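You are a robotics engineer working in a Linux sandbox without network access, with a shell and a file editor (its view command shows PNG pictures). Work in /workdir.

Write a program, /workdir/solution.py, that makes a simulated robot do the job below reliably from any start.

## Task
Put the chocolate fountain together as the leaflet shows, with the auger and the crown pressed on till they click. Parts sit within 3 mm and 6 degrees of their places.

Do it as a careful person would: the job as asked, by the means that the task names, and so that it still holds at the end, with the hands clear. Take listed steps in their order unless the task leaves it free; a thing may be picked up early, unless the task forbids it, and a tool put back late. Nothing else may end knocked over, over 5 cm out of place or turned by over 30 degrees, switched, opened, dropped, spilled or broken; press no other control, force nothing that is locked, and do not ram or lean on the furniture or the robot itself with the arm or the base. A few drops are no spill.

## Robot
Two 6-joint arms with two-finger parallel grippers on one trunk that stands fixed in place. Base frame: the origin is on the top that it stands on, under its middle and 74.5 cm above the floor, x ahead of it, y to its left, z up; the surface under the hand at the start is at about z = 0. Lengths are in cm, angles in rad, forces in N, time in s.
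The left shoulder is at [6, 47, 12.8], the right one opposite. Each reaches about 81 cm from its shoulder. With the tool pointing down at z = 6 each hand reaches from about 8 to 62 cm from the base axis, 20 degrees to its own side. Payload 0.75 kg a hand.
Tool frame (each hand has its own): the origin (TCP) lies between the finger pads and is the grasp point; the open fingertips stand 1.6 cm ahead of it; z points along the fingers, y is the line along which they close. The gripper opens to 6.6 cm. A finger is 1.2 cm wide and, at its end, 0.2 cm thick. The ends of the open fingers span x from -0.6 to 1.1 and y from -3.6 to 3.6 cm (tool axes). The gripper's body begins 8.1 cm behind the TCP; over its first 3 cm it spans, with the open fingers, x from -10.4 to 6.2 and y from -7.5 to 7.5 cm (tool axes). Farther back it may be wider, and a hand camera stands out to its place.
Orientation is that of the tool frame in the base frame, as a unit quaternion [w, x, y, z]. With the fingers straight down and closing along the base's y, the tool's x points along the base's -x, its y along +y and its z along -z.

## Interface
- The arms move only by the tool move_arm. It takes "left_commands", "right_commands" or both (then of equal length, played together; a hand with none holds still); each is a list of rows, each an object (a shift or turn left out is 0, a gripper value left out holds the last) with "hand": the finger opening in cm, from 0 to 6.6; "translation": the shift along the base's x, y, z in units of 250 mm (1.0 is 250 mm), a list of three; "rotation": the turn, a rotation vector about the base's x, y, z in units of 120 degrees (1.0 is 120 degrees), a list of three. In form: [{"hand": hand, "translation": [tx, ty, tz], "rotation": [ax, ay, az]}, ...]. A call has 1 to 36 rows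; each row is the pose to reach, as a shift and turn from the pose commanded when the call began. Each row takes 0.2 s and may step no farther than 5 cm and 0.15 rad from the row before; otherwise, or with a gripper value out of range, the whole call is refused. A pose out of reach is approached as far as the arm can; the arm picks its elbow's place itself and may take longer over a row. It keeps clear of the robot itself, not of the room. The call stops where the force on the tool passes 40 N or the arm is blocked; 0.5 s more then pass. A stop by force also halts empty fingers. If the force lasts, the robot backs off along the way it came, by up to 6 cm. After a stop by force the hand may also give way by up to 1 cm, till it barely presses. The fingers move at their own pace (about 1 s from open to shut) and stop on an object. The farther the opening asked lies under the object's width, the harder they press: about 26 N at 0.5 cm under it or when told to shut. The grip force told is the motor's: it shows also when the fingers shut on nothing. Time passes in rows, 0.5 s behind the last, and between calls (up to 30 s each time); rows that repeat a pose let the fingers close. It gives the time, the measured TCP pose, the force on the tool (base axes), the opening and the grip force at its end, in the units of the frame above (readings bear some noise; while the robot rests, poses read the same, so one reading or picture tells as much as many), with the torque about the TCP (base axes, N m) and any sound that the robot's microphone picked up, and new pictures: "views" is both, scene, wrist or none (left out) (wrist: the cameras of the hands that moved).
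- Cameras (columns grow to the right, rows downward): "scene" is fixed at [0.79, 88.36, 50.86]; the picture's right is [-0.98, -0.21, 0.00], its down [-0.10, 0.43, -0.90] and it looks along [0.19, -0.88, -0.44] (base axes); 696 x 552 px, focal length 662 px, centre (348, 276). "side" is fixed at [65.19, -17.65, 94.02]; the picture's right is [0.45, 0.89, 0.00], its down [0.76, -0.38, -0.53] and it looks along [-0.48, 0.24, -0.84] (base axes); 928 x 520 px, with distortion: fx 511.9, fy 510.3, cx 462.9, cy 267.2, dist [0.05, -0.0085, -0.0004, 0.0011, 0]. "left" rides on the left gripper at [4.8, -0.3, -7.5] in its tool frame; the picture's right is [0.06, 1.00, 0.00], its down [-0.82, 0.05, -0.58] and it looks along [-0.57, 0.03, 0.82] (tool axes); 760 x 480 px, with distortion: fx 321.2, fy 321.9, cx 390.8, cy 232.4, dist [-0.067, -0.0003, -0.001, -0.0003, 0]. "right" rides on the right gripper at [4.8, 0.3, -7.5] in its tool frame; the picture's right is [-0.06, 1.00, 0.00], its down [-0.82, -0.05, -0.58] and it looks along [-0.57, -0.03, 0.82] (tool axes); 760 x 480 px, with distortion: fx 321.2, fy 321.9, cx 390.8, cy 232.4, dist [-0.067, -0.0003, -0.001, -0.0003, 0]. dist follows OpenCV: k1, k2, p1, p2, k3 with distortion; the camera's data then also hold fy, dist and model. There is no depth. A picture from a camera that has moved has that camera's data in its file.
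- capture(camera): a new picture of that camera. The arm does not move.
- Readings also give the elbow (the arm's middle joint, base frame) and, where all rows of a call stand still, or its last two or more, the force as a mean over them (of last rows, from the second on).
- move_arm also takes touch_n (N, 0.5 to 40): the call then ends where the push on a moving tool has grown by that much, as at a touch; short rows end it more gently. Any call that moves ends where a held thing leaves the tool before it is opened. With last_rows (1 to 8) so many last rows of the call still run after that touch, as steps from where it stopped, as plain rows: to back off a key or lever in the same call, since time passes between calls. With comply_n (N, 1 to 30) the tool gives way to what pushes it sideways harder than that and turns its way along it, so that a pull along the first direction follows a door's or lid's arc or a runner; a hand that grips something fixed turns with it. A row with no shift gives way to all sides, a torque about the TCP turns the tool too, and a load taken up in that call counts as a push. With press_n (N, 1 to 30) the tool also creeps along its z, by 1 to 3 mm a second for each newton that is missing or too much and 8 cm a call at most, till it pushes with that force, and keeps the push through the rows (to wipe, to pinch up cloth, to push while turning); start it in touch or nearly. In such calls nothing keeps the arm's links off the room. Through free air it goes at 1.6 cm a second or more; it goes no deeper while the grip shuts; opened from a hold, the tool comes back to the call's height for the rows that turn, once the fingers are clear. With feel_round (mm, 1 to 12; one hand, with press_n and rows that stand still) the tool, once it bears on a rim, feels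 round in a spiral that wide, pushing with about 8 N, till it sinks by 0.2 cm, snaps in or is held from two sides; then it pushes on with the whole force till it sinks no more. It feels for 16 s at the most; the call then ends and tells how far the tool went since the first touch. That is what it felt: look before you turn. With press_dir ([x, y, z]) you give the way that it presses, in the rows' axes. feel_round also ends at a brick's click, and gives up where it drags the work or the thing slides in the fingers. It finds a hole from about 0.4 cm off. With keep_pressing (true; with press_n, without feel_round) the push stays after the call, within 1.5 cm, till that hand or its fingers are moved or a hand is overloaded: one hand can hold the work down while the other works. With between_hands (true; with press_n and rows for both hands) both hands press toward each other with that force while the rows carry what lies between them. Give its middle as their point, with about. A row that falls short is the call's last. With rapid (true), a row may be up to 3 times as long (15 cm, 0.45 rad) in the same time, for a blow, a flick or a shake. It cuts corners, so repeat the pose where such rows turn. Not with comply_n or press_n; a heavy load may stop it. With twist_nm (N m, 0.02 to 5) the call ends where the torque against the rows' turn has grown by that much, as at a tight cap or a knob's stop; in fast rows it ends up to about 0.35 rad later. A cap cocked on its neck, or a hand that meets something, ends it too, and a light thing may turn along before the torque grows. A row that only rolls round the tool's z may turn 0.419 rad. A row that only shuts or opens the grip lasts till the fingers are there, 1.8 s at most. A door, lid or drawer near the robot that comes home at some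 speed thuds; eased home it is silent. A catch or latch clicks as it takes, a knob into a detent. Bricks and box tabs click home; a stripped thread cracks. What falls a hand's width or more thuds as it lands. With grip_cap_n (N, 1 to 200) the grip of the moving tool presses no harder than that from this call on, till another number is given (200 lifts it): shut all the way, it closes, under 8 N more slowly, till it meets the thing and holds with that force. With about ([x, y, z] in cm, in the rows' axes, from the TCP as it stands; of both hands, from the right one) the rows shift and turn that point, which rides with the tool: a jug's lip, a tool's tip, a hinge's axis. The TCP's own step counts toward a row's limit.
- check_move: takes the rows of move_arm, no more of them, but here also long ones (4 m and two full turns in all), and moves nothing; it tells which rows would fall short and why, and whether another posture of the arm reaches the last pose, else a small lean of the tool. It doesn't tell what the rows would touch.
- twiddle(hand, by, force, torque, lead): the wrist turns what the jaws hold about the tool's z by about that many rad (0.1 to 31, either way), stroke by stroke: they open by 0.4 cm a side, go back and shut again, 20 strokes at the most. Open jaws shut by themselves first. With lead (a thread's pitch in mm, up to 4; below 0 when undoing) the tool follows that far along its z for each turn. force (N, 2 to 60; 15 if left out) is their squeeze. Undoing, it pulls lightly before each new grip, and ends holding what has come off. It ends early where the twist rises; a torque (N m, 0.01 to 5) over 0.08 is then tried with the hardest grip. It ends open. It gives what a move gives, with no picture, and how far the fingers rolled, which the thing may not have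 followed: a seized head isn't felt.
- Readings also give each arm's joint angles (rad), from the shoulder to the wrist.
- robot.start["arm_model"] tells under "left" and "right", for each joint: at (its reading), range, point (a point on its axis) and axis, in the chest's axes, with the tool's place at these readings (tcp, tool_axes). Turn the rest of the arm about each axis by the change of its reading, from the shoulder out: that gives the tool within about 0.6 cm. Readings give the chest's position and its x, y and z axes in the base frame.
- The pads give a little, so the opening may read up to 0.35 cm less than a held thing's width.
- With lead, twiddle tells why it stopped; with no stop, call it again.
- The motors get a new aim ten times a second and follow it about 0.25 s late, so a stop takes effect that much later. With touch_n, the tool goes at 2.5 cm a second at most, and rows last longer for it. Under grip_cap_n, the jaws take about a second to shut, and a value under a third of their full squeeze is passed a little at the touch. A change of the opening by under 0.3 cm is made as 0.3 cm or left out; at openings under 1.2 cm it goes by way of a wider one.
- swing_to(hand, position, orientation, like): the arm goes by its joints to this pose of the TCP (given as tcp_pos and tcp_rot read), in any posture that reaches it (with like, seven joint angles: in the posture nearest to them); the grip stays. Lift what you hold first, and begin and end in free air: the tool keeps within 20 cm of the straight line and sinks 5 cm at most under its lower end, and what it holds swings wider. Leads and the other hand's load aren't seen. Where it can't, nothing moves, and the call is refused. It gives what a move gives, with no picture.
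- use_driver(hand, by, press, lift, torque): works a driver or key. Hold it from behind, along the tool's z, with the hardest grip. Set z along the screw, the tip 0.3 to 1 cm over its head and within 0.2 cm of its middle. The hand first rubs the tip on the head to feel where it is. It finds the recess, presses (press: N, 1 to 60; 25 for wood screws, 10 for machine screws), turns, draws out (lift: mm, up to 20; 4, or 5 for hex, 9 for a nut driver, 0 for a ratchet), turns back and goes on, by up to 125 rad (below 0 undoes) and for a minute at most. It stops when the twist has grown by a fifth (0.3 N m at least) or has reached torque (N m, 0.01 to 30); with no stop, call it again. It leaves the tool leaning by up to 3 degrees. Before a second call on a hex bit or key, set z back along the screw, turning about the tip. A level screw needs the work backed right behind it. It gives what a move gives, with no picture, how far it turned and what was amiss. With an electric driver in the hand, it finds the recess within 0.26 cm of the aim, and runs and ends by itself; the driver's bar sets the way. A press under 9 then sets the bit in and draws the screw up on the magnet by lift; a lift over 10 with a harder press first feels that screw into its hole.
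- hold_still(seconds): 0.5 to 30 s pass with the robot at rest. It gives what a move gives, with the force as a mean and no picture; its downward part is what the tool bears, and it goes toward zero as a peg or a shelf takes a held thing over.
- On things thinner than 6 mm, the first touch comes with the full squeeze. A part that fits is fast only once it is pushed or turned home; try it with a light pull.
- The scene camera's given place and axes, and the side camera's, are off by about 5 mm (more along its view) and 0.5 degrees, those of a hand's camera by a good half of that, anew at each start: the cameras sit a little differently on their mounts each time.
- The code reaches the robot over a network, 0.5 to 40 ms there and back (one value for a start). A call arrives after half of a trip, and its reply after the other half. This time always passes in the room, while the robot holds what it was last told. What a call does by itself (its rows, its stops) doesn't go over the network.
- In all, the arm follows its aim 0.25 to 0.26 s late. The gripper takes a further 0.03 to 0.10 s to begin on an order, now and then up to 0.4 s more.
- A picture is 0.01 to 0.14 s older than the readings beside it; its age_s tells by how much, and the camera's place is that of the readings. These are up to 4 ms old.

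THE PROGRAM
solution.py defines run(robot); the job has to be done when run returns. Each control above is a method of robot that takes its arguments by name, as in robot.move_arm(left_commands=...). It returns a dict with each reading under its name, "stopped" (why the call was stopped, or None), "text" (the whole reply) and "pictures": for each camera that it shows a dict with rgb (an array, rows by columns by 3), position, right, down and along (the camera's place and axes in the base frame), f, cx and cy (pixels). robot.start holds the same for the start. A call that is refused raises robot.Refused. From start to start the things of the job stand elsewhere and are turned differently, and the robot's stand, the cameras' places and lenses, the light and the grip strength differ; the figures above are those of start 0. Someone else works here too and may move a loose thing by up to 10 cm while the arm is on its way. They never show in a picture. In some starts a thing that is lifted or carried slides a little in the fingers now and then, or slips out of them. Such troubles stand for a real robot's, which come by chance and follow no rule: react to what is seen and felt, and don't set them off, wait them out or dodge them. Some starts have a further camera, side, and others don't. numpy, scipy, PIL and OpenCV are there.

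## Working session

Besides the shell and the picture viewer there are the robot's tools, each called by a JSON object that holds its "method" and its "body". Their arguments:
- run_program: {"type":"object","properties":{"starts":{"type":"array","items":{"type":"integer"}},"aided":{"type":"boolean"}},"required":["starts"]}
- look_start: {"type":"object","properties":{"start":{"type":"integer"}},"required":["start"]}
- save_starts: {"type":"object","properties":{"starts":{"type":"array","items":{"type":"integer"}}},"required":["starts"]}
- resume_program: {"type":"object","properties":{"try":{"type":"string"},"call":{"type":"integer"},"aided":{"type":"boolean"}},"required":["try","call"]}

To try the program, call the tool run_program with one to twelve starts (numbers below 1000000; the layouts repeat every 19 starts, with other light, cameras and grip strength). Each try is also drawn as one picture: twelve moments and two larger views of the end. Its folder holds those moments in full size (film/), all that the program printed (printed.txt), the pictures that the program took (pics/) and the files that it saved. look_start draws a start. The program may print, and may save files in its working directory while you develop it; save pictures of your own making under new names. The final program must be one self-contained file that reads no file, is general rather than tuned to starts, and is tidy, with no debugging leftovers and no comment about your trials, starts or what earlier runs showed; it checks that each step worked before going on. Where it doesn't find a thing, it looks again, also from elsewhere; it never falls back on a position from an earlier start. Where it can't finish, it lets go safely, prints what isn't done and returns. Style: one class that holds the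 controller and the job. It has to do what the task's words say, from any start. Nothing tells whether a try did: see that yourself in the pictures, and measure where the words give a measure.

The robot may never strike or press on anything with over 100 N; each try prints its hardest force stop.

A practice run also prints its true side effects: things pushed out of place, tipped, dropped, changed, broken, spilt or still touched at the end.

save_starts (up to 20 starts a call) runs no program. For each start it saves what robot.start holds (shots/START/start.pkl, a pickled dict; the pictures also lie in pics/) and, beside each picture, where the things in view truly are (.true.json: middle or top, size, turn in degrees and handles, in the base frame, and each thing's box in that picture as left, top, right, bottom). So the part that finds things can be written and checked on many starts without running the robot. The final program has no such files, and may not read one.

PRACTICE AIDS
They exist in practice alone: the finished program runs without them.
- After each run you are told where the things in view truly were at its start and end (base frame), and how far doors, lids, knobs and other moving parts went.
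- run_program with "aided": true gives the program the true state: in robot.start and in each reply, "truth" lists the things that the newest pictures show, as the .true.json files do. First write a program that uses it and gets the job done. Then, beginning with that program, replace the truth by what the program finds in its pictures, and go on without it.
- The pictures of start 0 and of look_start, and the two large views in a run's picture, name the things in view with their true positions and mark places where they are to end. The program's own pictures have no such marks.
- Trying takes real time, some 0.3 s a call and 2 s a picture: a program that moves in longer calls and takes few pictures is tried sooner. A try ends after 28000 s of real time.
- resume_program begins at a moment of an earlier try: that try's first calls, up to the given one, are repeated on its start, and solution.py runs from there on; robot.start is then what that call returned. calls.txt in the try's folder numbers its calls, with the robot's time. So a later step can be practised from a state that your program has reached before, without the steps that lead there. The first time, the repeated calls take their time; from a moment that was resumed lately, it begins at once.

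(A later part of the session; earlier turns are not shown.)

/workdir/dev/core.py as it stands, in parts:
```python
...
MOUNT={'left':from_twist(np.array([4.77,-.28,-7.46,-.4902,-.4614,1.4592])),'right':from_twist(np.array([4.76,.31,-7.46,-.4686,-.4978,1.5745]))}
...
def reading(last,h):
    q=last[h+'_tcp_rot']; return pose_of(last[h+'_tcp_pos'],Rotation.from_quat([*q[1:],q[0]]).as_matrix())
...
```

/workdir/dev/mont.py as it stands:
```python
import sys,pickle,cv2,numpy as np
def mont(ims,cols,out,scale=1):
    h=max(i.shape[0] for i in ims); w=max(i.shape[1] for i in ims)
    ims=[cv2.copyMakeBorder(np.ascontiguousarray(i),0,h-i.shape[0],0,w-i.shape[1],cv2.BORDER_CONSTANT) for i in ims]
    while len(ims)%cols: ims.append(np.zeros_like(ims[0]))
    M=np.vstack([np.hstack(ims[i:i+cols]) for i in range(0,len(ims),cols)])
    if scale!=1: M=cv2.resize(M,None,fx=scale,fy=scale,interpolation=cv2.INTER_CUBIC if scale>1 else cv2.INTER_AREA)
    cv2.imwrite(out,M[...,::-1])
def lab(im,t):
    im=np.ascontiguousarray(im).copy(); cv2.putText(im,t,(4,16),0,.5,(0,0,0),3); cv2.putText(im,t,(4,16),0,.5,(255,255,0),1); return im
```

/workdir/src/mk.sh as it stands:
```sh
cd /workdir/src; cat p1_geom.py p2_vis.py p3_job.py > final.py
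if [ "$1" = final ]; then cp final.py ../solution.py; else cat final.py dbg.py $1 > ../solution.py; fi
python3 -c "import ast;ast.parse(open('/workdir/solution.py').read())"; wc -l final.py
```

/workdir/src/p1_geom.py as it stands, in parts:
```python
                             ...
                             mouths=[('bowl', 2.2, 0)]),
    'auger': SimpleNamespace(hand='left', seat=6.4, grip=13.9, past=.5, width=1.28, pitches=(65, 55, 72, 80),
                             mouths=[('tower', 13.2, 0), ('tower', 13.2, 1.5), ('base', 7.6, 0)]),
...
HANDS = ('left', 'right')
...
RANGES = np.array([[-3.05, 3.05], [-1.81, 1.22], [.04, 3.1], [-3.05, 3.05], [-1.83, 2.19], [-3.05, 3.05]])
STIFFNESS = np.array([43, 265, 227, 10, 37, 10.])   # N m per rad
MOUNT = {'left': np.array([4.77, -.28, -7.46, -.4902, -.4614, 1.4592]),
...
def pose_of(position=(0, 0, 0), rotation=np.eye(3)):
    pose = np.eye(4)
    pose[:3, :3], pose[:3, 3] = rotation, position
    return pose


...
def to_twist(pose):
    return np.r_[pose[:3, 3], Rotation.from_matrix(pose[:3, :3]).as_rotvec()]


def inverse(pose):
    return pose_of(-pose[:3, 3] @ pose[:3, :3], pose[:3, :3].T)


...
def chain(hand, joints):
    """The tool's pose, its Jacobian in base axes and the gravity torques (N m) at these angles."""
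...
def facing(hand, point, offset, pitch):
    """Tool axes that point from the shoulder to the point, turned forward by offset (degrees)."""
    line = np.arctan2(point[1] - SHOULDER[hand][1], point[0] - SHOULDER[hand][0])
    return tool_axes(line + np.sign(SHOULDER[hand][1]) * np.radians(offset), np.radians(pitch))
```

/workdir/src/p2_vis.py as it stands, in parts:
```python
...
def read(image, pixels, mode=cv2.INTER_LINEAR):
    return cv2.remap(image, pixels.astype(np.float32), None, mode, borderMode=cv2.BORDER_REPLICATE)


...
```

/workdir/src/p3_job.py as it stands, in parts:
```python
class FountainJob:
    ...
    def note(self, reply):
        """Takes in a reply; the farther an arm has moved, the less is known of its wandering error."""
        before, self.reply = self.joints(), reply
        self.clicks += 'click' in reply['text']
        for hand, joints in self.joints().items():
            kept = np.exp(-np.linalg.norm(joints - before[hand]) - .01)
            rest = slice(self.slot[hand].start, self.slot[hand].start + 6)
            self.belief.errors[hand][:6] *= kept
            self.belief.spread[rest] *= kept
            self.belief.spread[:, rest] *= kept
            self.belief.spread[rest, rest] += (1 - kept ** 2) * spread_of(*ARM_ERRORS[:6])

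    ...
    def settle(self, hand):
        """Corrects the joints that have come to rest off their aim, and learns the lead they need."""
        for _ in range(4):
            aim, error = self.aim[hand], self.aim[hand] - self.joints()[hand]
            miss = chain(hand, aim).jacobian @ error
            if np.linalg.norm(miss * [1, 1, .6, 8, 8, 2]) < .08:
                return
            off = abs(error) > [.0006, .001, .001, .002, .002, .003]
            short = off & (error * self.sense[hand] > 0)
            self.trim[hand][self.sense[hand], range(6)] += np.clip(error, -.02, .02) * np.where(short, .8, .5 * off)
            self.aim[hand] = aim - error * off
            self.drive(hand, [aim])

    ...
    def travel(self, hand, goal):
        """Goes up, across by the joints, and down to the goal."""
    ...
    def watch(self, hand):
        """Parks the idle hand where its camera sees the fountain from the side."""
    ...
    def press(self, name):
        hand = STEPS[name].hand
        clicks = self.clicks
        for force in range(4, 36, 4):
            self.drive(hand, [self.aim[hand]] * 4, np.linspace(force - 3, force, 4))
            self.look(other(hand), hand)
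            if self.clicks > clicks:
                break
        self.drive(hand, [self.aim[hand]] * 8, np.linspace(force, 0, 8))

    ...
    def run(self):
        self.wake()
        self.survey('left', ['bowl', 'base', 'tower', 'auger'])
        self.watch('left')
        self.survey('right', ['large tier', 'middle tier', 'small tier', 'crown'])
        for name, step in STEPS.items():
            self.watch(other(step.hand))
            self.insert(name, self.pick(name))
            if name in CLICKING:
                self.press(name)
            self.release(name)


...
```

```bash
cd /workdir; grep -v ' fit ' runs/007_start0/log.txt | awk '/>> pick bowl/{p=1} p' | grep -v 'est \(large\|middle\|small\|crown\)' | awk '/>> pick/{n=$NF} !/ est /|| index($0,"est " n)' | cut -c1-190 | sed 's/  */ /g; s/\. / /g; s/\.\]/]/g' | head -190
```

```text
[40 129.7] >> pick bowl
[41 131.1] mv l 3 [26.25 25.34 27.65] off [-0.06 0.06 0.09] dq [ 2 -5 -3 10 1 -5] F [ 1 -3 -4] w 6.61 0.0
[42 136.0] mv l 22 [31.78 31.48 20.27] off [ 0.11 -0.06 0.07] dq [ 2 3 -3 -5 0 4] F [-5 3 -2] w 6.61 0.1
[43 137.9] mv l 7 [31.57 31.57 11.77] off [-0.1 0.03 0.03] dq [-1 -2 -1 6 7 -0] F [0 0 4] w 6.61 0.1
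[44 137.9] est bowl [31.89 31.19 0.36] tilt [ 0.2 -0.1] ERR [-0.51 -0.22 -0.04] true z 0.4 tilt 0 
[45 140.4] mv l 9 [31.61 31.53 5.69] off [-0.06 -0.03 -0.05] dq [-4 -0 2 3 -4 -4] F [1 0 4] w 6.61 0.0
[46 140.4] est bowl [31.87 31.17 0.34] tilt [ 0.2 -0.1] ERR [-0.52 -0.23 -0.06] true z 0.4 tilt 0 
[47 142.1] mv l 5 [31.65 31.47 2.73] off [ 0 -0.06 -0.01] dq [-1 2 -2 0 3 2] F [1 0 4] w 6.61 0.0
[48 142.1] est bowl [31.87 31.16 0.34] tilt [ 0.2 -0.1] ERR [-0.52 -0.24 -0.06] true z 0.4 tilt 0 
[49 143.1] mv l 2 [31.66 31.54 2.74] off [-0.01 0 0.01] dq [-2 -2 1 1 -4 -7] F [ 6 -1 -3] w 6.61 0.0
[50 145.2] mv l 6 [31.65 31.57 2.71] off [-0.02 0.03 -0.02] dq [-1 -1 1 4 -3 -9] F [ 4 -1 -1] w 4.44 24.7
[51 147.4] mv l 8 [31.67 31.43 5.76] off [ 0.01 -0.11 0.03] dq [-4 2 -5 9 4 -5] F [ 0 -1 -9] w 4.44 24.6
[52 147.4] est bowl [31.89 31 3.4 ] tilt [ 0.2 -0.2] ERR [-0.5 -0.21 -0 ] true z 3.4 tilt 0 left
[52 147.4] >> insert bowl
[53 150.2] mv l 11 [31.61 31.41 20.5 ] off [-0.04 0 -0.06] dq [-6 0 -0 10 0 -2] F [ 1 -1 -7] w 4.44 24.9
[54 156.8] mv l 30 [33.06 2.62 20.24] off [ 0.07 -0.01 -0.32] dq [-1 5 3 6 -4 -1] F [-5 7 -4] w 4.44 24.2
[55 158.7] mv l 7 [32.79 2.74 11.05] off [-0.21 0.07 -0.45] dq [-2 5 4 -1 4 1] F [-2 -1 2] w 4.44 24.8
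[57 158.7] est bowl [32.92 2.27 8.8 ] tilt [ 0.5 -0.5] ERR [-0.57 -0.24 -0.1 ] true z 8.8 tilt 0 left
[57 158.7] >> line_up bowl base 7.6 0 0.5
[58 160.2] mv l 3 [32.84 2.86 10.03] off [-0.11 0.15 -0.42] dq [ 1 5 4 -5 4 3] F [ 1 -0 1] w 4.44 24.6
[59 161.1] mv l 2 [32.94 2.72 10.23] off [-0.03 0.01 -0.21] dq [-4 3 1 14 -2 -8] F [ 2 -2 -7] w 4.44 24.1
[60 162.0] mv l 2 [33.07 2.51 10.57] off [ 0.1 -0.2 0.14] dq [-3 3 -8 10 -1 -1] F [ 2 -4 -7] w 4.44 24.7
[61 162.9] mv l 2 [32.98 2.72 10.41] off [ 0.02 0.02 -0.02] dq [ 0 -2 6 -2 -10 3] F [ 6 -10 -3] w 4.44 24.6
[63 162.9] est bowl [33.08 2.26 8.06] tilt [-0.2 0.2] ERR [-0.63 -0.23 -0.04] true z 8.0 tilt 1 left
[64 165.9] mv l 10 [32.98 2.75 8.47] off [0.02 0.07 0.22] dq [ 3 -6 5 -11 -4 9] F [-4 6 4] w 4.44 24.9
[66 165.9] est bowl [33.14 2.26 6.14] tilt [ 0.3 -0.2] ERR [-0.55 -0.24 -0.06] true z 6.2 tilt 0 left
[66 165.9] >> release bowl
[67 168.1] mv l 6 [33.06 2.72 8.19] off [ 0.09 0.06 -0.07] dq [ 4 -0 5 -13 -7 15] F [-1 2 3] w 6.05 0.1
[68 169.7] mv l 5 [33.11 2.78 10.46] off [0.05 0.06 0.28] dq [ 3 -6 1 -6 2 0] F [ 2 -2 -5] w 6.05 0.1
[69 171.6] mv l 6 [33.14 2.75 10.68] off [0.07 0.04 0.5 ] dq [ 2 -7 -6 -0 10 -4] F [ 0 -1 -5] w 6.61 0.0
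[71 171.6] est bowl [33.16 2.27 6.13] tilt [ 0.3 -0.2] ERR [-0.53 -0.23 -0.07] true z 6.2 tilt 0 base
[71 171.6] >> watch right
[71 171.6] >> pick tower
[72 174.4] mv l 8 [33.13 2.82 20.47] off [-0.03 0.08 0.28] dq [ 3 -5 0 -7 3 -1] F [ 0 -1 -5] w 6.61 0.0
[74 189.3] mv l 60 [11.98 28.7 21.68] off [-0.07 0.19 -0.05] dq [ 1 -6 -4 -15 2 4] F [-1 -4 1] w 6.61 0.0
[75 189.3] est tower [12.64 28.29 0.08] tilt [ 0.1 -0 ] ERR [-0.45 -0.22 0.08] true z 0.0 tilt 0 
[76 191.7] mv l 9 [11.98 28.54 15.65] off [-0.13 0.05 -0.09] dq [ 2 -7 -2 -12 -7 4] F [-2 1 4] w 6.61 0.1
[77 192.7] mv l 2 [12.05 28.51 15.69] off [-0.06 0.02 -0.06] dq [-2 1 0 -3 -1 -4] F [ 1 -1 2] w 6.61 0.1
[78 192.7] est tower [12.63 28.27 0.09] tilt [0.1 0 ] ERR [-0.46 -0.23 0.09] true z 0.0 tilt 0 
[79 194.3] mv l 5 [12.06 28.42 12.72] off [-0.04 -0.05 -0.05] dq [ 2 5 -3 -2 -2 -6] F [-2 1 3] w 6.61 0.1
[80 194.3] est tower [12.62 28.27 0.11] tilt [0.1 0.1] ERR [-0.46 -0.22 0.11] true z 0.0 tilt 0 
[81 195.4] mv l 2 [12.12 28.49 12.85] off [ 0.02 -0.01 0.07] dq [ 1 -10 2 2 -3 6] F [-1 -3 -1] w 6.61 0.0
[82 197.5] mv l 6 [12.13 28.5 12.85] off [0.03 0 0.07] dq [ 0 -11 3 2 -3 3] F [-1 -2 -0] w 3.04 25.5
[83 199.4] mv l 7 [11.96 28.56 15.68] off [-0.15 0.07 -0.09] dq [ 1 -10 -1 -13 -7 7] F [ 1 -1 -5] w 3.04 25.4
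[84 199.4] est tower [12.31 28.43 2.88] tilt [ 0.9 -0.3] ERR [-0.49 -0.2 0.08] true z 2.8 tilt 1 left
[84 199.4] >> insert tower
[85 202.5] mv l 12 [11.96 28.51 30.84] off [-0.03 -0.03 -0.14] dq [ 6 4 -1 -7 -3 7] F [ 2 1 -5] w 3.04 24.9
[87 211.9] mv l 42 [32.58 2.44 30.43] off [-0.11 -0.12 -0.54] dq [ -0 7 1 -14 3 7] F [-4 6 -5] w 3.04 24.9
[88 213.7] mv l 6 [32.67 2.67 23.32] off [ 0.02 0.05 -0.47] dq [ 0 7 -0 -10 7 2] F [-0 -0 2] w 3.04 24.7
[90 213.7] est tower [32.89 2.48 10.47] tilt [ 0.9 -0.5] ERR [-0.51 -0.17 -0.13] true z 10.5 tilt 1 left
[90 213.7] >> line_up tower bowl 2.2 0 0.5
[91 215.4] mv l 4 [32.74 2.68 21.23] off [-0.02 0.08 -0.49] dq [ 1 5 2 -15 3 4] F [-2 -1 3] w 3.04 24.5
[92 216.3] mv l 2 [32.79 2.52 21.94] off [ 0.01 -0.07 0.21] dq [ 0 -2 1 12 -7 -7] F [ 1 -5 -6] w 3.04 24.8
[93 217.2] mv l 2 [32.66 2.53 21.54] off [-0.11 -0.07 -0.19] dq [-1 2 2 -3 -4 -1] F [-2 5 -2] w 3.04 24.8
[94 218.2] mv l 2 [32.91 2.76 21.73] off [0.14 0.16 0 ] dq [ 1 0 -1 4 9 9] F [ 2 -2 -5] w 3.04 25.1
[95 219.1] mv l 2 [32.71 2.61 21.75] off [-0.06 0.01 0.03] dq [ -1 -1 -3 -14 5 -0] F [ 2 -4 -5] w 3.04 24.7
[97 219.1] est tower [32.98 2.2 8.91] tilt [0.6 0.5] ERR [-0.55 -0.24 -0.09] true z 9.0 tilt 1 left
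[98 220.4] mv l 2 [32.89 2.59 21.57] off [ 0.11 -0 -0.17] dq [ 1 5 -4 -2 6 -1] F [-2 7 -2] w 3.04 24.6
[99 221.3] mv l 2 [32.79 2.68 21.69] off [-0 0.09 -0.06] dq [ -1 -1 5 11 1 -13] F [ 3 -11 0] w 3.04 25.1
[100 222.2] mv l 2 [32.69 2.59 21.58] off [-0.09 -0 -0.16] dq [-0 1 1 -9 -1 3] F [-3 7 -3] w 3.04 24.4
[101 223.2] mv l 2 [32.81 2.6 21.71] off [ 0.03 0.01 -0.03] dq [ 1 0 2 5 -2 -4] F [-2 7 -2] w 3.04 24.6
[103 223.2] est tower [33.3 2.29 8.89] tilt [-0.2 -0 ] ERR [-0.52 -0.21 -0.11] true z 9.0 tilt 1 left
[104 224.5] mv l 2 [32.76 2.64 21.81] off [-0.01 0.04 0.07] dq [ -1 -0 -5 -11 9 3] F [ 2 -2 -5] w 3.04 24.7
[106 224.5] est tower [33.05 2.33 8.96] tilt [0.4 0.1] ERR [-0.5 -0.16 -0.14] true z 9.0 tilt 0 left
[107 225.9] mv l 2 [32.76 2.55 21.69] off [-0.02 -0.04 -0.05] dq [-1 1 1 4 -2 -5] F [ 0 -0 2] w 3.04 24.4
[109 225.9] est tower [33.22 2.26 8.81] tilt [-0.2 0 ] ERR [-0.5 -0.24 -0.09] true z 8.9 tilt 0 left
[110 229.2] mv l 12 [32.74 2.56 19.21] off [-0.04 -0.02 0.15] dq [-3 -1 -3 0 7 3] F [-0 -3 5] w 3.01 24.9
[112 229.2] est tower [33.15 2.29 6.37] tilt [ 0.1 -0.2] ERR [-0.54 -0.23 -0.13] true z 6.5 tilt 0 left
[112 229.2] >> release tower
[113 231.6] mv l 6 [32.69 2.5 19.08] off [-0.11 -0.06 0.02] dq [-2 -1 1 2 -3 4] F [-0 -1 2] w 4.62 0.1
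[114 233.3] mv l 6 [32.62 2.5 21.34] off [-0.07 0 0.27] dq [ 1 -6 -1 -11 -3 7] F [ 1 -1 -5] w 4.62 0.1
[115 235.4] mv l 6 [32.64 2.47 21.49] off [-0.05 -0.03 0.42] dq [ 0 -6 -5 -11 0 7] F [ 1 -2 -4] w 6.61 0.1
[117 235.4] est tower [33.15 2.29 6.39] tilt [ 0.3 -0.3] ERR [-0.52 -0.24 -0.11] true z 6.5 tilt 0 base
[117 235.4] >> watch right
[117 235.4] >> pick auger
[118 237.5] mv l 4 [32.59 2.44 25.76] off [-0.05 -0.02 0.18] dq [ 1 -3 0 -4 -5 6] F [ 1 -2 -5] w 6.61 0.0
[119 241.4] mv l 17 [22.31 19.9 28.27] off [-0.09 0.04 0.22] dq [-3 -5 -2 -1 2 2] F [ 0 -5 3] w 6.61 0.1
[120 242.8] mv l 4 [22.39 20 24.32] off [-0 0.13 0.13] dq [ 0 -7 1 -3 2 7] F [-2 0 4] w 6.61 0.1
[121 242.8] est auger [22.99 19.25 0.43] tilt [ 0.1 -0 ] ERR [-0.5 -0.25 0.03] true z 0.4 tilt 0 
[122 245.2] mv l 9 [22.37 19.81 18.32] off [-0.03 -0.06 0.13] dq [ 2 -2 -1 6 -5 -8] F [ 0 -0 3] w 6.61 0.0
[123 246.2] mv l 2 [22.35 19.85 18.27] off [-0.05 -0.02 0.08] dq [ 1 -3 1 4 -4 -5] F [2 0 1] w 6.61 0.1
[124 246.2] est auger [22.99 19.25 0.42] tilt [ 0.1 -0 ] ERR [-0.49 -0.25 0.02] true z 0.4 tilt 0 
[125 247.9] mv l 5 [22.3 19.75 15.27] off [-0.1 -0.11 0.08] dq [-4 -0 -2 0 0 1] F [ 2 -1 4] w 6.61 0.1
[126 248.8] mv l 2 [22.41 19.82 15.24] off [ 0.01 -0.03 0.04] dq [ 1 1 3 21 2 -17] F [-1 -1 2] w 6.61 0.0
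[127 248.8] est auger [23 19.26 0.43] tilt [ 0.1 -0 ] ERR [-0.48 -0.24 0.03] true z 0.4 tilt 0 
[128 249.9] mv l 2 [22.38 19.83 15.23] off [-0.03 -0.03 0.05] dq [ -5 0 -4 -22 4 19] F [-1 4 -1] w 6.61 0.0
[129 252.4] mv l 6 [22.42 19.78 15.34] off [ 0.01 -0.08 0.16] dq [ -4 -0 -7 -22 4 18] F [-0 4 -0] w 1.15 24.0
[130 254.3] mv l 7 [22.4 19.86 18.38] off [-0.02 0.01 0.2 ] dq [-0 -6 -1 -0 -0 -1] F [-1 -0 -4] w 1.15 23.5
[131 254.3] est auger [22.94 19.22 3.59] tilt [0 0.5] ERR [-0.55 -0.22 0.09] true z 3.5 tilt 1 left
[131 254.3] >> insert auger
[132 257.9] mv l 14 [22.31 19.92 36.97] off [-0.08 0.04 -0.01] dq [ 4 -5 3 -11 -6 8] F [-0 3 -5] w 1.15 23.6
[133 262.8] mv l 22 [32.51 2.88 36.82] off [ 0.02 0.05 -0.17] dq [ 0 -1 6 4 -3 -3] F [-2 7 -3] w 1.15 23.6
[134 263.7] mv l 2 [32.5 3.08 35.95] off [ 0.05 0.22 -0 ] dq [ 1 -3 1 -3 9 10] F [ 3 -10 4] w 1.15 23.8
[136 263.7] est auger [33.2 2.66 21.1 ] tilt [-0.2 -0.3] ERR [-0.43 -0.17 -0.1 ] true z 21.2 tilt 1 left
[136 263.7] >> line_up auger tower 13.2 0 0.5
[137 265.2] mv l 3 [32.61 2.9 34.79] off [ 0.04 0.17 -0.07] dq [ 0 -2 3 -0 6 1] F [0 0 4] w 1.15 23.5
[138 266.2] mv l 2 [32.58 2.65 34.81] off [ 0.01 -0.07 -0.05] dq [ 1 2 -2 -6 -2 11] F [-2 8 -4] w 1.15 23.5
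[139 267.1] mv l 2 [32.56 2.81 35.1 ] off [-0.02 0.09 0.23] dq [ -1 -4 3 11 -1 -10] F [ 3 -10 2] w 1.15 23.7
[140 268.0] mv l 2 [32.49 2.62 34.73] off [-0.08 -0.1 -0.13] dq [ 1 1 1 -13 -6 11] F [-3 6 -5] w 1.15 23.6
[141 268.9] mv l 2 [32.61 2.76 34.74] off [ 0.04 0.03 -0.12] dq [ 1 2 -1 -5 4 4] F [-1 6 -4] w 1.15 23.8
[143 268.9] est auger [33.23 2.38 20.03] tilt [ 0.1 -0.3] ERR [-0.46 -0.15 0.03] true z 20.0 tilt 0 left
[144 270.3] mv l 2 [32.62 2.71 34.69] off [ 0.01 0.01 -0.1 ] dq [ 1 1 -0 -6 2 4] F [-2 1 1] w 1.15 23.3
[146 270.3] est auger [33.18 2.3 19.93] tilt [ 0.3 -0.1] ERR [-0.49 -0.21 0.03] true z 19.9 tilt 0 left
[146 270.3] >> line_up auger tower 13.2 1.5 0.5
[147 272.0] mv l 4 [32.67 2.74 33.2 ] off [ 0.07 0.04 -0.1 ] dq [ 0 2 -2 -2 7 -3] F [ 0 -1 4] w 1.15 23.6
[148 272.9] mv l 2 [32.57 2.71 33.38] off [-0.04 0.01 0.08] dq [ 1 -3 2 -3 -6 -1] F [ 2 -10 3] w 1.15 23.5
[149 273.8] mv l 2 [32.57 2.71 33.38] off [-0.04 0.01 0.08] dq [ 1 -3 1 -4 -5 2] F [-2 3 -2] w 1.15 23.8
[151 273.8] est auger [33.2 2.17 18.59] tilt [0.2 0.1] ERR [-0.48 -0.21 -0.01] true z 18.6 tilt 0 left
[151 273.8] >> line_up auger base 7.6 0 0.5
[152 278.6] mv l 19 [32.39 2.71 22.96] off [-0.1 -0.05 0.09] dq [-1 -2 1 2 -3 2] F [ 0 -1 3] w 1.15 23.7
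[153 279.5] mv l 2 [32.47 2.78 22.84] off [-0.02 0.02 -0.03] dq [ 2 -2 3 1 -7 2] F [-1 0 3] w 1.15 23.8
[155 279.5] est auger [33.12 2.27 8.05] tilt [-0.1 0.1] ERR [-0.5 -0.22 -0.05] true z 8.1 tilt 0 left
[156 282.3] mv l 9 [32.45 2.76 21.09] off [-0.07 0.02 0.22] dq [-2 -4 -2 -7 3 12] F [-0 1 5] w 1.15 23.7
[158 282.3] >> press auger
[159 284.2] mv l 5 [32.54 2.77 21.1 ] off [0.01 0.06 0.21] dq [ 2 -5 -1 -10 -3 4] F [-0 2 9] w 1.15 23.6
[162 286.2] TEXT heard: snap
[162 286.2] mv l 5 [32.57 2.85 20.94] off [0.03 0.11 0.1 ] dq [ 6 -6 -4 -45 -11 16] F [ 2 -3 15] w 1.15 23.0
[165 288.2] mv l 5 [32.54 2.88 20.87] off [-0.02 0.13 0.02] dq [ 5 -6 -3 -47 -9 2] F [ 4 -5 19] w 1.19 23.4
[168 290.2] mv l 5 [32.47 2.99 20.55] off [-0.11 0.2 -0.25] dq [ 7 -6 -3 -85 -13 33] F [ 5 -6 22] w 1.19 24.3
[171 292.2] mv l 5 [32.42 2.96 20.51] off [-0.15 0.16 -0.26] dq [ 8 -6 -7 -105 -15 39] F [ 5 -9 28] w 1.19 24.4
[174 294.1] mv l 5 [32.43 2.98 20.49] off [-0.18 0.16 -0.26] dq [ 8 -6 -9 -118 -15 46] F [ 7 -10 34] w 1.23 24.7
[177 296.1] TEXT stops so far: 1, the hardest at 52 N | stopped in row 5 (left hand): the force on the tool passed its limit at 52 N (the readings are from after the stop); the commanded po
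[177 296.1] mv l 5 [32.51 3.05 20.55] off [-0 -0 -0] dq [-0 -0 -0 -0 -0 -0] F [ 2 -1 -0] w 1.23 24.9
[177 296.1] RAISE press the left arm was stopped: stopped in row 5 (left hand): the force on the tool passed its limit at 52 N (the readings are from after the stop); the commanded pose is 
[177 296.1] Traceback (most recent call last):
 File "solution.py", line 932, in run
 try: j.run()
 ~~~~~^^
 File "solution.py", line 854, in run
 self.press(name)
 ~~~~~~~~~~^^^^^^
 File "solution.py", line 922, in f
 try: return getattr(FountainJob, k)(s, *a, **kw)
 ~~~~~~~~~~~~~~~~~~~~~~~^^^^^^^^^^^^^
 File "solution.py", line 831, in press
 self.drive(hand, [self.aim[hand]] * 4, np.linspace(force - 3, force, 4))
 ~~~~~~~~~~^^^^^^^^^^^^^^^^^^^^^^^^^^^^^^^^^^^^^^^^^^^^^^^^^^^^^^^^^^^^^^
 File "solution.py", line 642, in drive
 self.send(hand, commands + commands[-1:], opening)
 ~~~~~~~~~^^^^^^^^^^^^^^^^^^^^^^^^^^^^^^^^^^^^^^^^^
 File "solution.py", line 886, in send
 try: super().send(hand, commands, opening)
 ~~~~~~~~~~~~^^^^^^^^^^^^^^^^^^^^^^^^^
 File "solution.py", line 631, in send
 raise RuntimeError(f'the {hand} arm was stopped: {self.reply["stopped"]}')
RuntimeError: the left arm was stopped: stopped in row 5 (left hand): the force on the tool passed its limit at 52 N (the readings are from after the stop); the commanded pose is now the mea
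```

View /workdir/runs/007_start0/film.png

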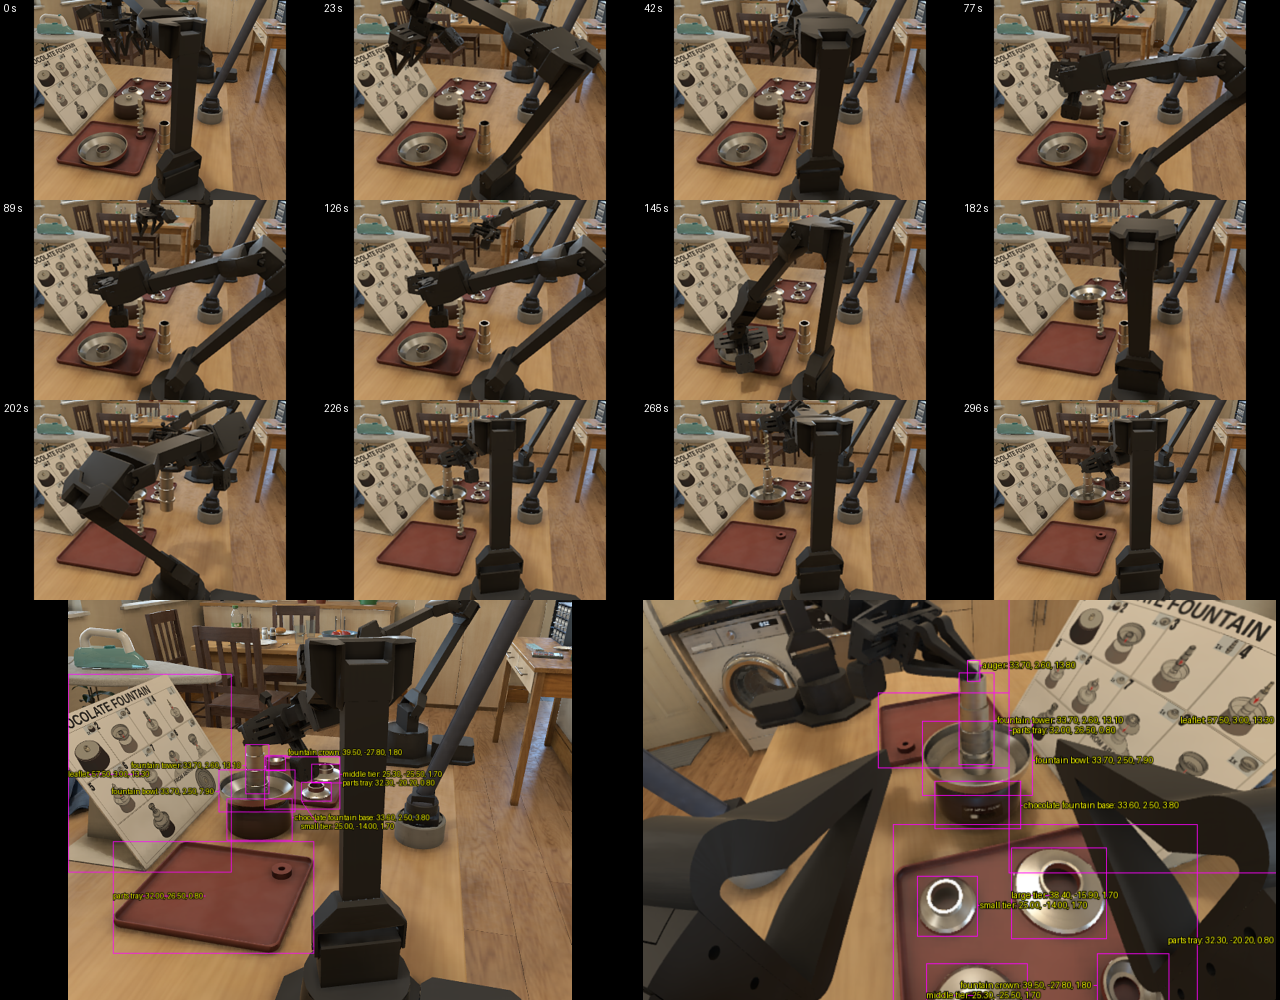

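```bash
cd /workdir/dev; cat > u6.py <<'E'
from core import *
import sys
D=pickle.load(open(f'../runs/{sys.argv[1]}/log.pkl','rb'))
np.set_printoptions(precision=1,suppress=True,linewidth=200)
E=[]
for s in D['shots']:
    for h,sg in zip(HANDS,([-1,1,1,-1,1,-1],1)): E.append(np.delete(s['reply'][h+'_joint angles'],2)*sg-s['joints'][h])
print(np.mean(E,0)*1000,np.std(E,0)*1000)
pq=0
for m in D['moves']:
    if m['n'] in range(122,177):
        a=chain(m['hand'],m['q']); tau=a.jacobian.T@np.r_[np.array(m['F'])/100,m['M']]
        f=lambda v,k='{:5.0f}':''.join(k.format(x) for x in v)
        print(m['n'],''.join('+-'[int(x<0)] for x in m['sense']),'moved',f(np.clip((m['q']-pq)*1000,-99,99),'{:4.0f}'),'c-q',f((m['cmd']-m['q'])*1000),'tau',f(-tau,'{:6.2f}'),'g',a.gravity[1].round(1),m['q'][4].round(2))
    pq=m['q']
E
python3 u6.py 007_start0
```

```text
[-0.1 -0.   0.4  1.3  0.4 -0.7] [0.8 0.8 0.8 2.4 1.4 2.4]
122 ++++-- moved    1  99  99  99 -64 -99 c-q     1   -1   -3   -1    2    9 tau  -0.07  0.80  1.18 -0.12 -0.11  0.07 g 1.3 0.46
123 -++-++ moved   -1  -1   1  -2   1   3 c-q    -1    2   -5   -7    4   10 tau  -0.25  0.40  0.68 -0.16 -0.10 -0.03 g 1.3 0.46
125 -++++- moved   -5  95  63  99  28 -99 c-q     3   -1   -2    2    0    3 tau  -0.28  1.06  1.73 -0.21 -0.36  0.08 g 1.5 0.49
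126 +++++- moved    5   1   4  21   2 -19 c-q     1   -2   -5  -19   -2   22 tau   0.22  0.78  1.15 -0.20 -0.25  0.02 g 1.5 0.49
128 -+--++ moved   -7   3  -6 -33   6  25 c-q     7   -1  -13   19   -4  -14 tau  -0.42 -0.31 -1.73  0.31 -0.07 -0.03 g 1.5 0.5
129 -+--++ moved    1  -0  -2   1  -0  -1 c-q     6   -1  -10   19   -4  -13 tau  -0.46 -0.04 -1.24  0.27 -0.08 -0.00 g 1.5 0.5
130 +----+ moved    4 -98 -60 -99 -30  99 c-q     2  -11  -16   -3   -1    7 tau   0.28 -1.22 -1.74  0.28  0.27 -0.04 g 1.3 0.47
132 ++--++ moved    3 -99 -99 -99  99  99 c-q    -2    4  -20    8    7   -3 tau  -0.28 -0.48 -2.11  0.28 -0.80 -0.04 g 1.0 0.78
133 ++-+-- moved   99  99 -99  99 -61 -99 c-q     1   -2  -23   -3    2    8 tau  -1.10 -0.05 -2.07  0.24 -1.54  0.02 g 5.0 0.72
134 --++-- moved   -0  -4  29  17  -8 -21 c-q     0  -26   -3    5  -10   -5 tau   1.20 -0.89  2.10 -0.12  1.51  0.08 g 5.0 0.71
137 -+++-- moved    1   7  27  26 -19 -41 c-q     1   -1   -5    2   -7    4 tau  -0.33  1.96  1.62 -0.33  0.09  0.04 g 5.0 0.69
138 -+-+-- moved    1   4  -4  -6  -8  10 c-q     0   -3  -15    7   -4   -6 tau  -1.38 -0.09 -2.45  0.18 -1.52 -0.07 g 5.0 0.69
139 --++-- moved   -2  -6   4  17   1 -21 c-q     2  -25   -6   -5   -4    6 tau   1.36 -1.20  1.82 -0.14  1.65  0.00 g 5.0 0.69
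140 ++---+ moved    3   5  -2 -24  -5  22 c-q     1   -3  -17   10    1   -6 tau  -0.30 -0.89 -2.65  0.40 -1.21 -0.06 g 5.0 0.68
141 -+-++- moved   -0   1  -2   8  10  -7 c-q     0   -4  -16    5   -3   -3 tau  -0.80 -0.51 -2.14  0.40 -1.03  0.06 g 5.0 0.69
144 -+++-- moved    0   2   1   0  -2  -4 c-q     0   -3   -5    6   -4   -3 tau   0.43  0.94  0.48 -0.06  0.13  0.00 g 5.0 0.69
147 -+++-- moved   -1   3  46  49 -26 -66 c-q     1   -5   -3    2   -9    4 tau  -0.17  1.66  1.71 -0.28  0.20  0.08 g 5.1 0.66
148 --++-+ moved    1  -6   5  -1 -13   2 c-q     0  -24   -6    3   -2    1 tau   1.38 -0.74  2.14 -0.28  1.43 -0.02 g 5.0 0.65
149 -+-+++ moved   -0   0  -1  -1   1   4 c-q    -1   -1  -18    7    5   -3 tau  -0.02 -0.13 -1.07  0.29 -0.51  0.05 g 5.0 0.65
152 -+++-- moved   -4  68  99  99 -99 -99 c-q     2   -2   -5    1   -2    1 tau  -0.16  1.29  1.45 -0.19 -0.15  0.09 g 5.2 0.5
153 +++++- moved    3   0   2  -1  -4  -0 c-q    -1   -0   -8    2    7    1 tau   0.26  1.74  1.38 -0.15 -0.11  0.11 g 5.2 0.5
156 ++++-- moved    0  24  32  90  -9 -99 c-q     4    2   -3   10   -7   -9 tau  -0.33  2.62  1.79 -0.24 -0.40  0.11 g 5.2 0.49
159 ++++-- moved    4  -1   1  -2  -6  -9 c-q    -0   11    4  -21   -3   -1 tau  -0.38  4.83  3.47 -0.88 -0.53 -0.15 g 5.2 0.48
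162 ++++-- moved    5  -1  -3 -35  -8  13 c-q    -5   20   14  -19    3  -13 tau  -0.36  7.08  6.91 -1.45 -0.19 -0.12 g 5.2 0.47
165 ++++-- moved   -1   0   1  -3   2 -14 c-q    -4   27   21  -50   -1    0 tau  -0.45  9.16  9.54 -2.06 -0.22 -0.18 g 5.2 0.47
168 ++++-- moved    2   0  -1 -38  -3  30 c-q    -5   34   29  -45   -0  -30 tau  -0.59 10.54 11.11 -2.68 -0.13 -0.48 g 5.2 0.47
171 ++++-- moved    1   0  -3 -20  -3   7 c-q    -6   42   40  -59   -0  -37 tau   0.02 13.27 13.97 -3.18  0.20 -0.52 g 5.2 0.47
174 ++++-- moved    0  -1  -2 -13   0   7 c-q    -6   50   49  -79   -3  -43 tau  -0.31 16.01 16.80 -3.94  0.36 -0.74 g 5.2 0.47
```

```bash
cd /workdir/dev; cat > u7.py <<'E'
from core import *
np.set_printoptions(precision=1,suppress=True,linewidth=200)
D=pickle.load(open(f'../runs/007_start0/log.pkl','rb'))
for s in D['shots']:
    h=s['hand']; sg=[-1,1,1,-1,1,-1] if h=='left' else 1
    if 100<s['n']<160:
        qj=np.delete(s['reply'][h+'_joint angles'],2)*sg; p=s['pic']
        U,_,V=np.linalg.svd(np.array([p['right'],p['down'],p['along']]).T); C=pose_of(p['position'],U@V)@inverse(MOUNT[h])
        k=[100]*3+[1000]*3
        print(s['n'],h[0],(qj-s['joints'][h])*1000,'cam-read',to_twist(inverse(reading(s['reply'],h))@C)*k,'cam-joints',to_twist(inverse(chain(h,qj).pose)@C)*k,s['reply'][h+'_tcp_rot'],s['reply']['chest position'])
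E
python3 u7.py
```

```text
102 r [-0.7 -1.   0.2  2.   1.5 -0.9] cam-read [-6.4  2.2 10.5 -0.6  0.6  2. ] cam-joints [-12.3   2.5  12.8  -0.4  -1.9   2. ] [-0.364, 0.591, 0.503, 0.516] [-0.0, 0.0, 12.8]
103 l [ 0.4  0.7 -0.2  3.1  1.  -2.2] cam-read [-13.5  -0.7  -8.9   0.8  -0.7   0. ] cam-joints [-14.5   3.5 -11.9  -1.2  -1.4  -0.4] [0.155, 0.831, -0.292, 0.448] [-0.0, 0.0, 12.8]
105 r [-0.7 -1.   0.2  2.   1.5 -0.9] cam-read [-6.4  2.2 10.5 -0.6  0.6  2. ] cam-joints [-12.3   2.5  12.8  -0.4  -1.9   2. ] [-0.364, 0.591, 0.503, 0.516] [-0.0, 0.0, 12.8]
106 l [ 2.  -0.9  0.9 -1.3 -3.1  3.2] cam-read [-15.2  -2.9 -12.   -2.3  -2.2   1.3] cam-joints [-18.1   1.7 -12.7  -0.8  -2.8   0.3] [0.155, 0.834, -0.288, 0.445] [-0.0, 0.0, 12.8]
108 r [-0.7 -1.   0.2  2.   1.5 -0.9] cam-read [-6.4  2.2 10.5 -0.6  0.6  2. ] cam-joints [-12.3   2.5  12.8  -0.4  -1.9   2. ] [-0.364, 0.591, 0.503, 0.516] [-0.0, 0.0, 12.8]
109 l [ 0.2 -0.   0.6 -1.4 -0.5  3.5] cam-read [-16.3  -4.8  -9.4  -0.7  -3.1   2. ] cam-joints [-13.   -4.7 -10.2  -0.2  -2.1  -0.3] [0.154, 0.832, -0.289, 0.448] [-0.0, 0.0, 12.8]
111 r [-0.7  1.   0.2  2.   1.5 -0.9] cam-read [-6.4  2.2 10.5 -0.6  0.6  2. ] cam-joints [-6.6  1.1 10.1 -0.8 -0.7  0.5] [-0.364, 0.591, 0.503, 0.516] [-0.0, 0.0, 12.8]
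112 l [-0.3 -0.   1.4  3.4 -1.9 -2.5] cam-read [-11.1   0.1 -10.7  -1.2  -0.3   1.4] cam-joints [ -8.9  -2.2 -11.2  -0.   -1.3   0.2] [0.153, 0.833, -0.29, 0.446] [-0.0, 0.0, 12.8]
116 r [-0.7  1.   0.2  2.   1.5 -0.9] cam-read [-6.4  2.3 10.5 -0.6  0.6  1.9] cam-joints [-6.5  1.1 10.1 -0.8 -0.7  0.5] [-0.364, 0.591, 0.503, 0.516] [-0.0, 0.0, 12.8]
117 l [ 0.5 -0.8  2.2  3.6 -2.  -5.4] cam-read [-17.4  -4.6 -11.   -0.8  -0.5  -0.4] cam-joints [-15.8  -1.9 -11.2  -0.4  -1.7   1.6] [0.159, 0.831, -0.29, 0.447] [-0.0, 0.0, 12.8]
121 l [ 1.2 -0.1  0.8  2.6 -1.7 -1.6] cam-read [-13.3  -0.  -10.6  -0.2  -1.    1.1] cam-joints [-13.3   1.9 -11.8  -0.3  -2.    0.6] [0.216, 0.767, -0.338, 0.501] [-0.0, 0.0, 12.8]
124 l [-0.7  0.4  1.   7.8  1.9 -8.2] cam-read [-16.4   0.9 -11.4  -0.3  -0.1   0.1] cam-joints [-18.1   1.6 -11.5  -0.9  -2.7   0.3] [0.217, 0.772, -0.339, 0.492] [-0.0, 0.0, 12.8]
127 l [ 0.7 -2.2  0.3  1.9 -1.6  0.9] cam-read [-12.4   0.  -13.4  -1.9  -2.1   0.2] cam-joints [-16.6  -0.7 -10.6  -0.3  -3.6  -1.2] [0.212, 0.774, -0.34, 0.49] [-0.0, 0.0, 12.8]
131 l [ 0.2 -0.6  0.9  0.1  1.   0. ] cam-read [-13.5  -0.4 -12.4   0.   -1.9  -0.6] cam-joints [-11.5   3.2 -11.5  -1.1  -1.9  -0.8] [0.217, 0.772, -0.337, 0.494] [-0.0, 0.0, 12.8]
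135 r [-0.4  0.6  0.4  2.   1.3 -0.7] cam-read [-6.5  1.4 10.2 -0.6  0.5  1.9] cam-joints [-6.6  1.2 10.  -0.9 -0.8  0.5] [-0.364, 0.591, 0.503, 0.516] [-0.0, 0.0, 12.8]
136 l [-0.1  0.5 -0.8  0.5 -0.6  1.2] cam-read [-13.1   0.5 -11.7  -0.7  -1.7   0.2] cam-joints [-15.9  -1.2 -12.3  -0.3  -2.6  -1.3] [0.176, 0.787, -0.282, 0.52] [-0.0, 0.0, 12.8]
142 r [-0.4  0.6  0.4  2.   1.3 -0.7] cam-read [-6.5  1.4 10.2 -0.6  0.5  1.9] cam-joints [-6.6  1.2 10.  -0.9 -0.8  0.5] [-0.364, 0.591, 0.503, 0.516] [-0.0, 0.0, 12.8]
143 l [-0.1 -1.3  1.4  4.4 -2.2 -3.5] cam-read [-13.4  -0.5 -12.6  -0.6   0.3   0.7] cam-joints [-19.2   0.5  -9.1  -0.3  -3.1   0.8] [0.177, 0.789, -0.281, 0.517] [-0.0, 0.0, 12.8]
145 r [-0.4  0.6  0.4  2.   1.3 -0.7] cam-read [-6.5  1.4 10.2 -0.6  0.5  1.9] cam-joints [-6.6  1.2 10.  -0.9 -0.8  0.5] [-0.364, 0.591, 0.503, 0.516] [-0.0, 0.0, 12.8]
146 l [-0.2  0.1  0.7  2.1 -0.1 -1.2] cam-read [-16.6  -1.2 -11.5  -0.2  -1.8   0.5] cam-joints [-15.4  -0.5 -12.4  -0.9  -2.3  -0.3] [0.178, 0.789, -0.28, 0.516] [-0.0, 0.0, 12.8]
150 r [ 0.1  0.8  0.3  2.3  0.9 -0.9] cam-read [-6.3  1.1 11.1 -0.6  0.5  1.9] cam-joints [-6.6  1.2 10.  -0.9 -0.8  0.5] [-0.364, 0.591, 0.503, 0.516] [-0.0, 0.0, 12.8]
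151 l [-0.2  0.9  2.1  6.1 -1.1 -4.8] cam-read [-14.8   1.4 -10.4   0.    0.5   0.6] cam-joints [ -8.8   2.5 -16.   -1.4  -0.6  -1. ] [0.181, 0.788, -0.281, 0.517] [-0.0, 0.0, 12.8]
154 r [-0.4  0.6  0.4  2.   1.3 -0.7] cam-read [-6.5  1.4 10.2 -0.6  0.5  1.9] cam-joints [-6.6  1.2 10.  -0.9 -0.8  0.4] [-0.364, 0.591, 0.503, 0.516] [-0.0, 0.0, 12.8]
155 l [-0.6 -0.8 -0.5  0.7  1.4 -1.1] cam-read [-14.7  -0.6 -14.6   0.5  -2.   -0.9] cam-joints [-20.6  -0.9 -11.1  -0.1  -3.4  -0.1] [0.181, 0.791, -0.288, 0.508] [-0.0, 0.0, 12.8]
157 r [-0.4  0.6  0.4  2.   1.3 -0.7] cam-read [-6.5  1.4 10.2 -0.6  0.4  1.9] cam-joints [-6.6  1.2 10.  -0.9 -0.8  0.4] [-0.364, 0.591, 0.503, 0.516] [-0.0, 0.0, 12.8]
158 l [ 0.3 -0.6  1.7  8.9 -1.6 -7. ] cam-read [-14.2  -2.7 -13.3  -1.7   0.2   0.3] cam-joints [-17.   -3.  -12.5  -0.2  -2.8  -1. ] [0.179, 0.792, -0.29, 0.506] [-0.0, 0.0, 12.8]
```

```bash
cd /workdir/src; python3 - <<'E'
s=open('p1_geom.py').read()
s=s.replace("seat=6.4, grip=13.9","seat=6.2, grip=14.1").replace("[43, 265, 227, 10, 37, 10.]","[43, 265, 227, 35, 37, 10.]")
open('p1_geom.py','w').write(s)
s=open('p3_job.py').read()
s=s.replace("self.clicks += 'click' in reply['text']","self.clicks += any(word in reply.get('heard', '') or 'heard: ' + word in reply['text'] for word in ('snap', 'click'))")
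s=s.replace("for force in range(4, 36, 4):","for force in range(4, 28, 4):")
s=s.replace("miss * [1, 1, .6, 8, 8, 2]) < .08","miss * [1, 1, .5, 6, 6, 1]) < .12")
s=s.replace("        self.watch('left')\n","        self.travel('left', pose_of([30, 35, 32], facing('left', [30, 35, 32], 20, 25)))\n")
open('p3_job.py','w').write(s)
E
sh mk.sh; cat > /workdir/dev/lg.sh <<'E'
#!/bin/bash
# lg.sh run from to [keepfits]
f=/workdir/runs/$1/log.txt
awk -v a=$2 -v b=$3 -v k=$4 '/>> (pick|fit_part)/{n=$5; if(n=="")n=$NF} /^\[/{c=substr($1,2)+0} c>=a&&c<=b&&(k==2||(!/ fit /&&!/ est /)||index($0,"est " n)||(k==1&&/ fit /&&index($0," " n " ")))' $f | sed 's/  */ /g; s/\. / /g; s/\.\]/]/g; s/\[ /[/g' | cut -c1-200
E
chmod +x /workdir/dev/lg.sh
```

```text
859 final.py
```

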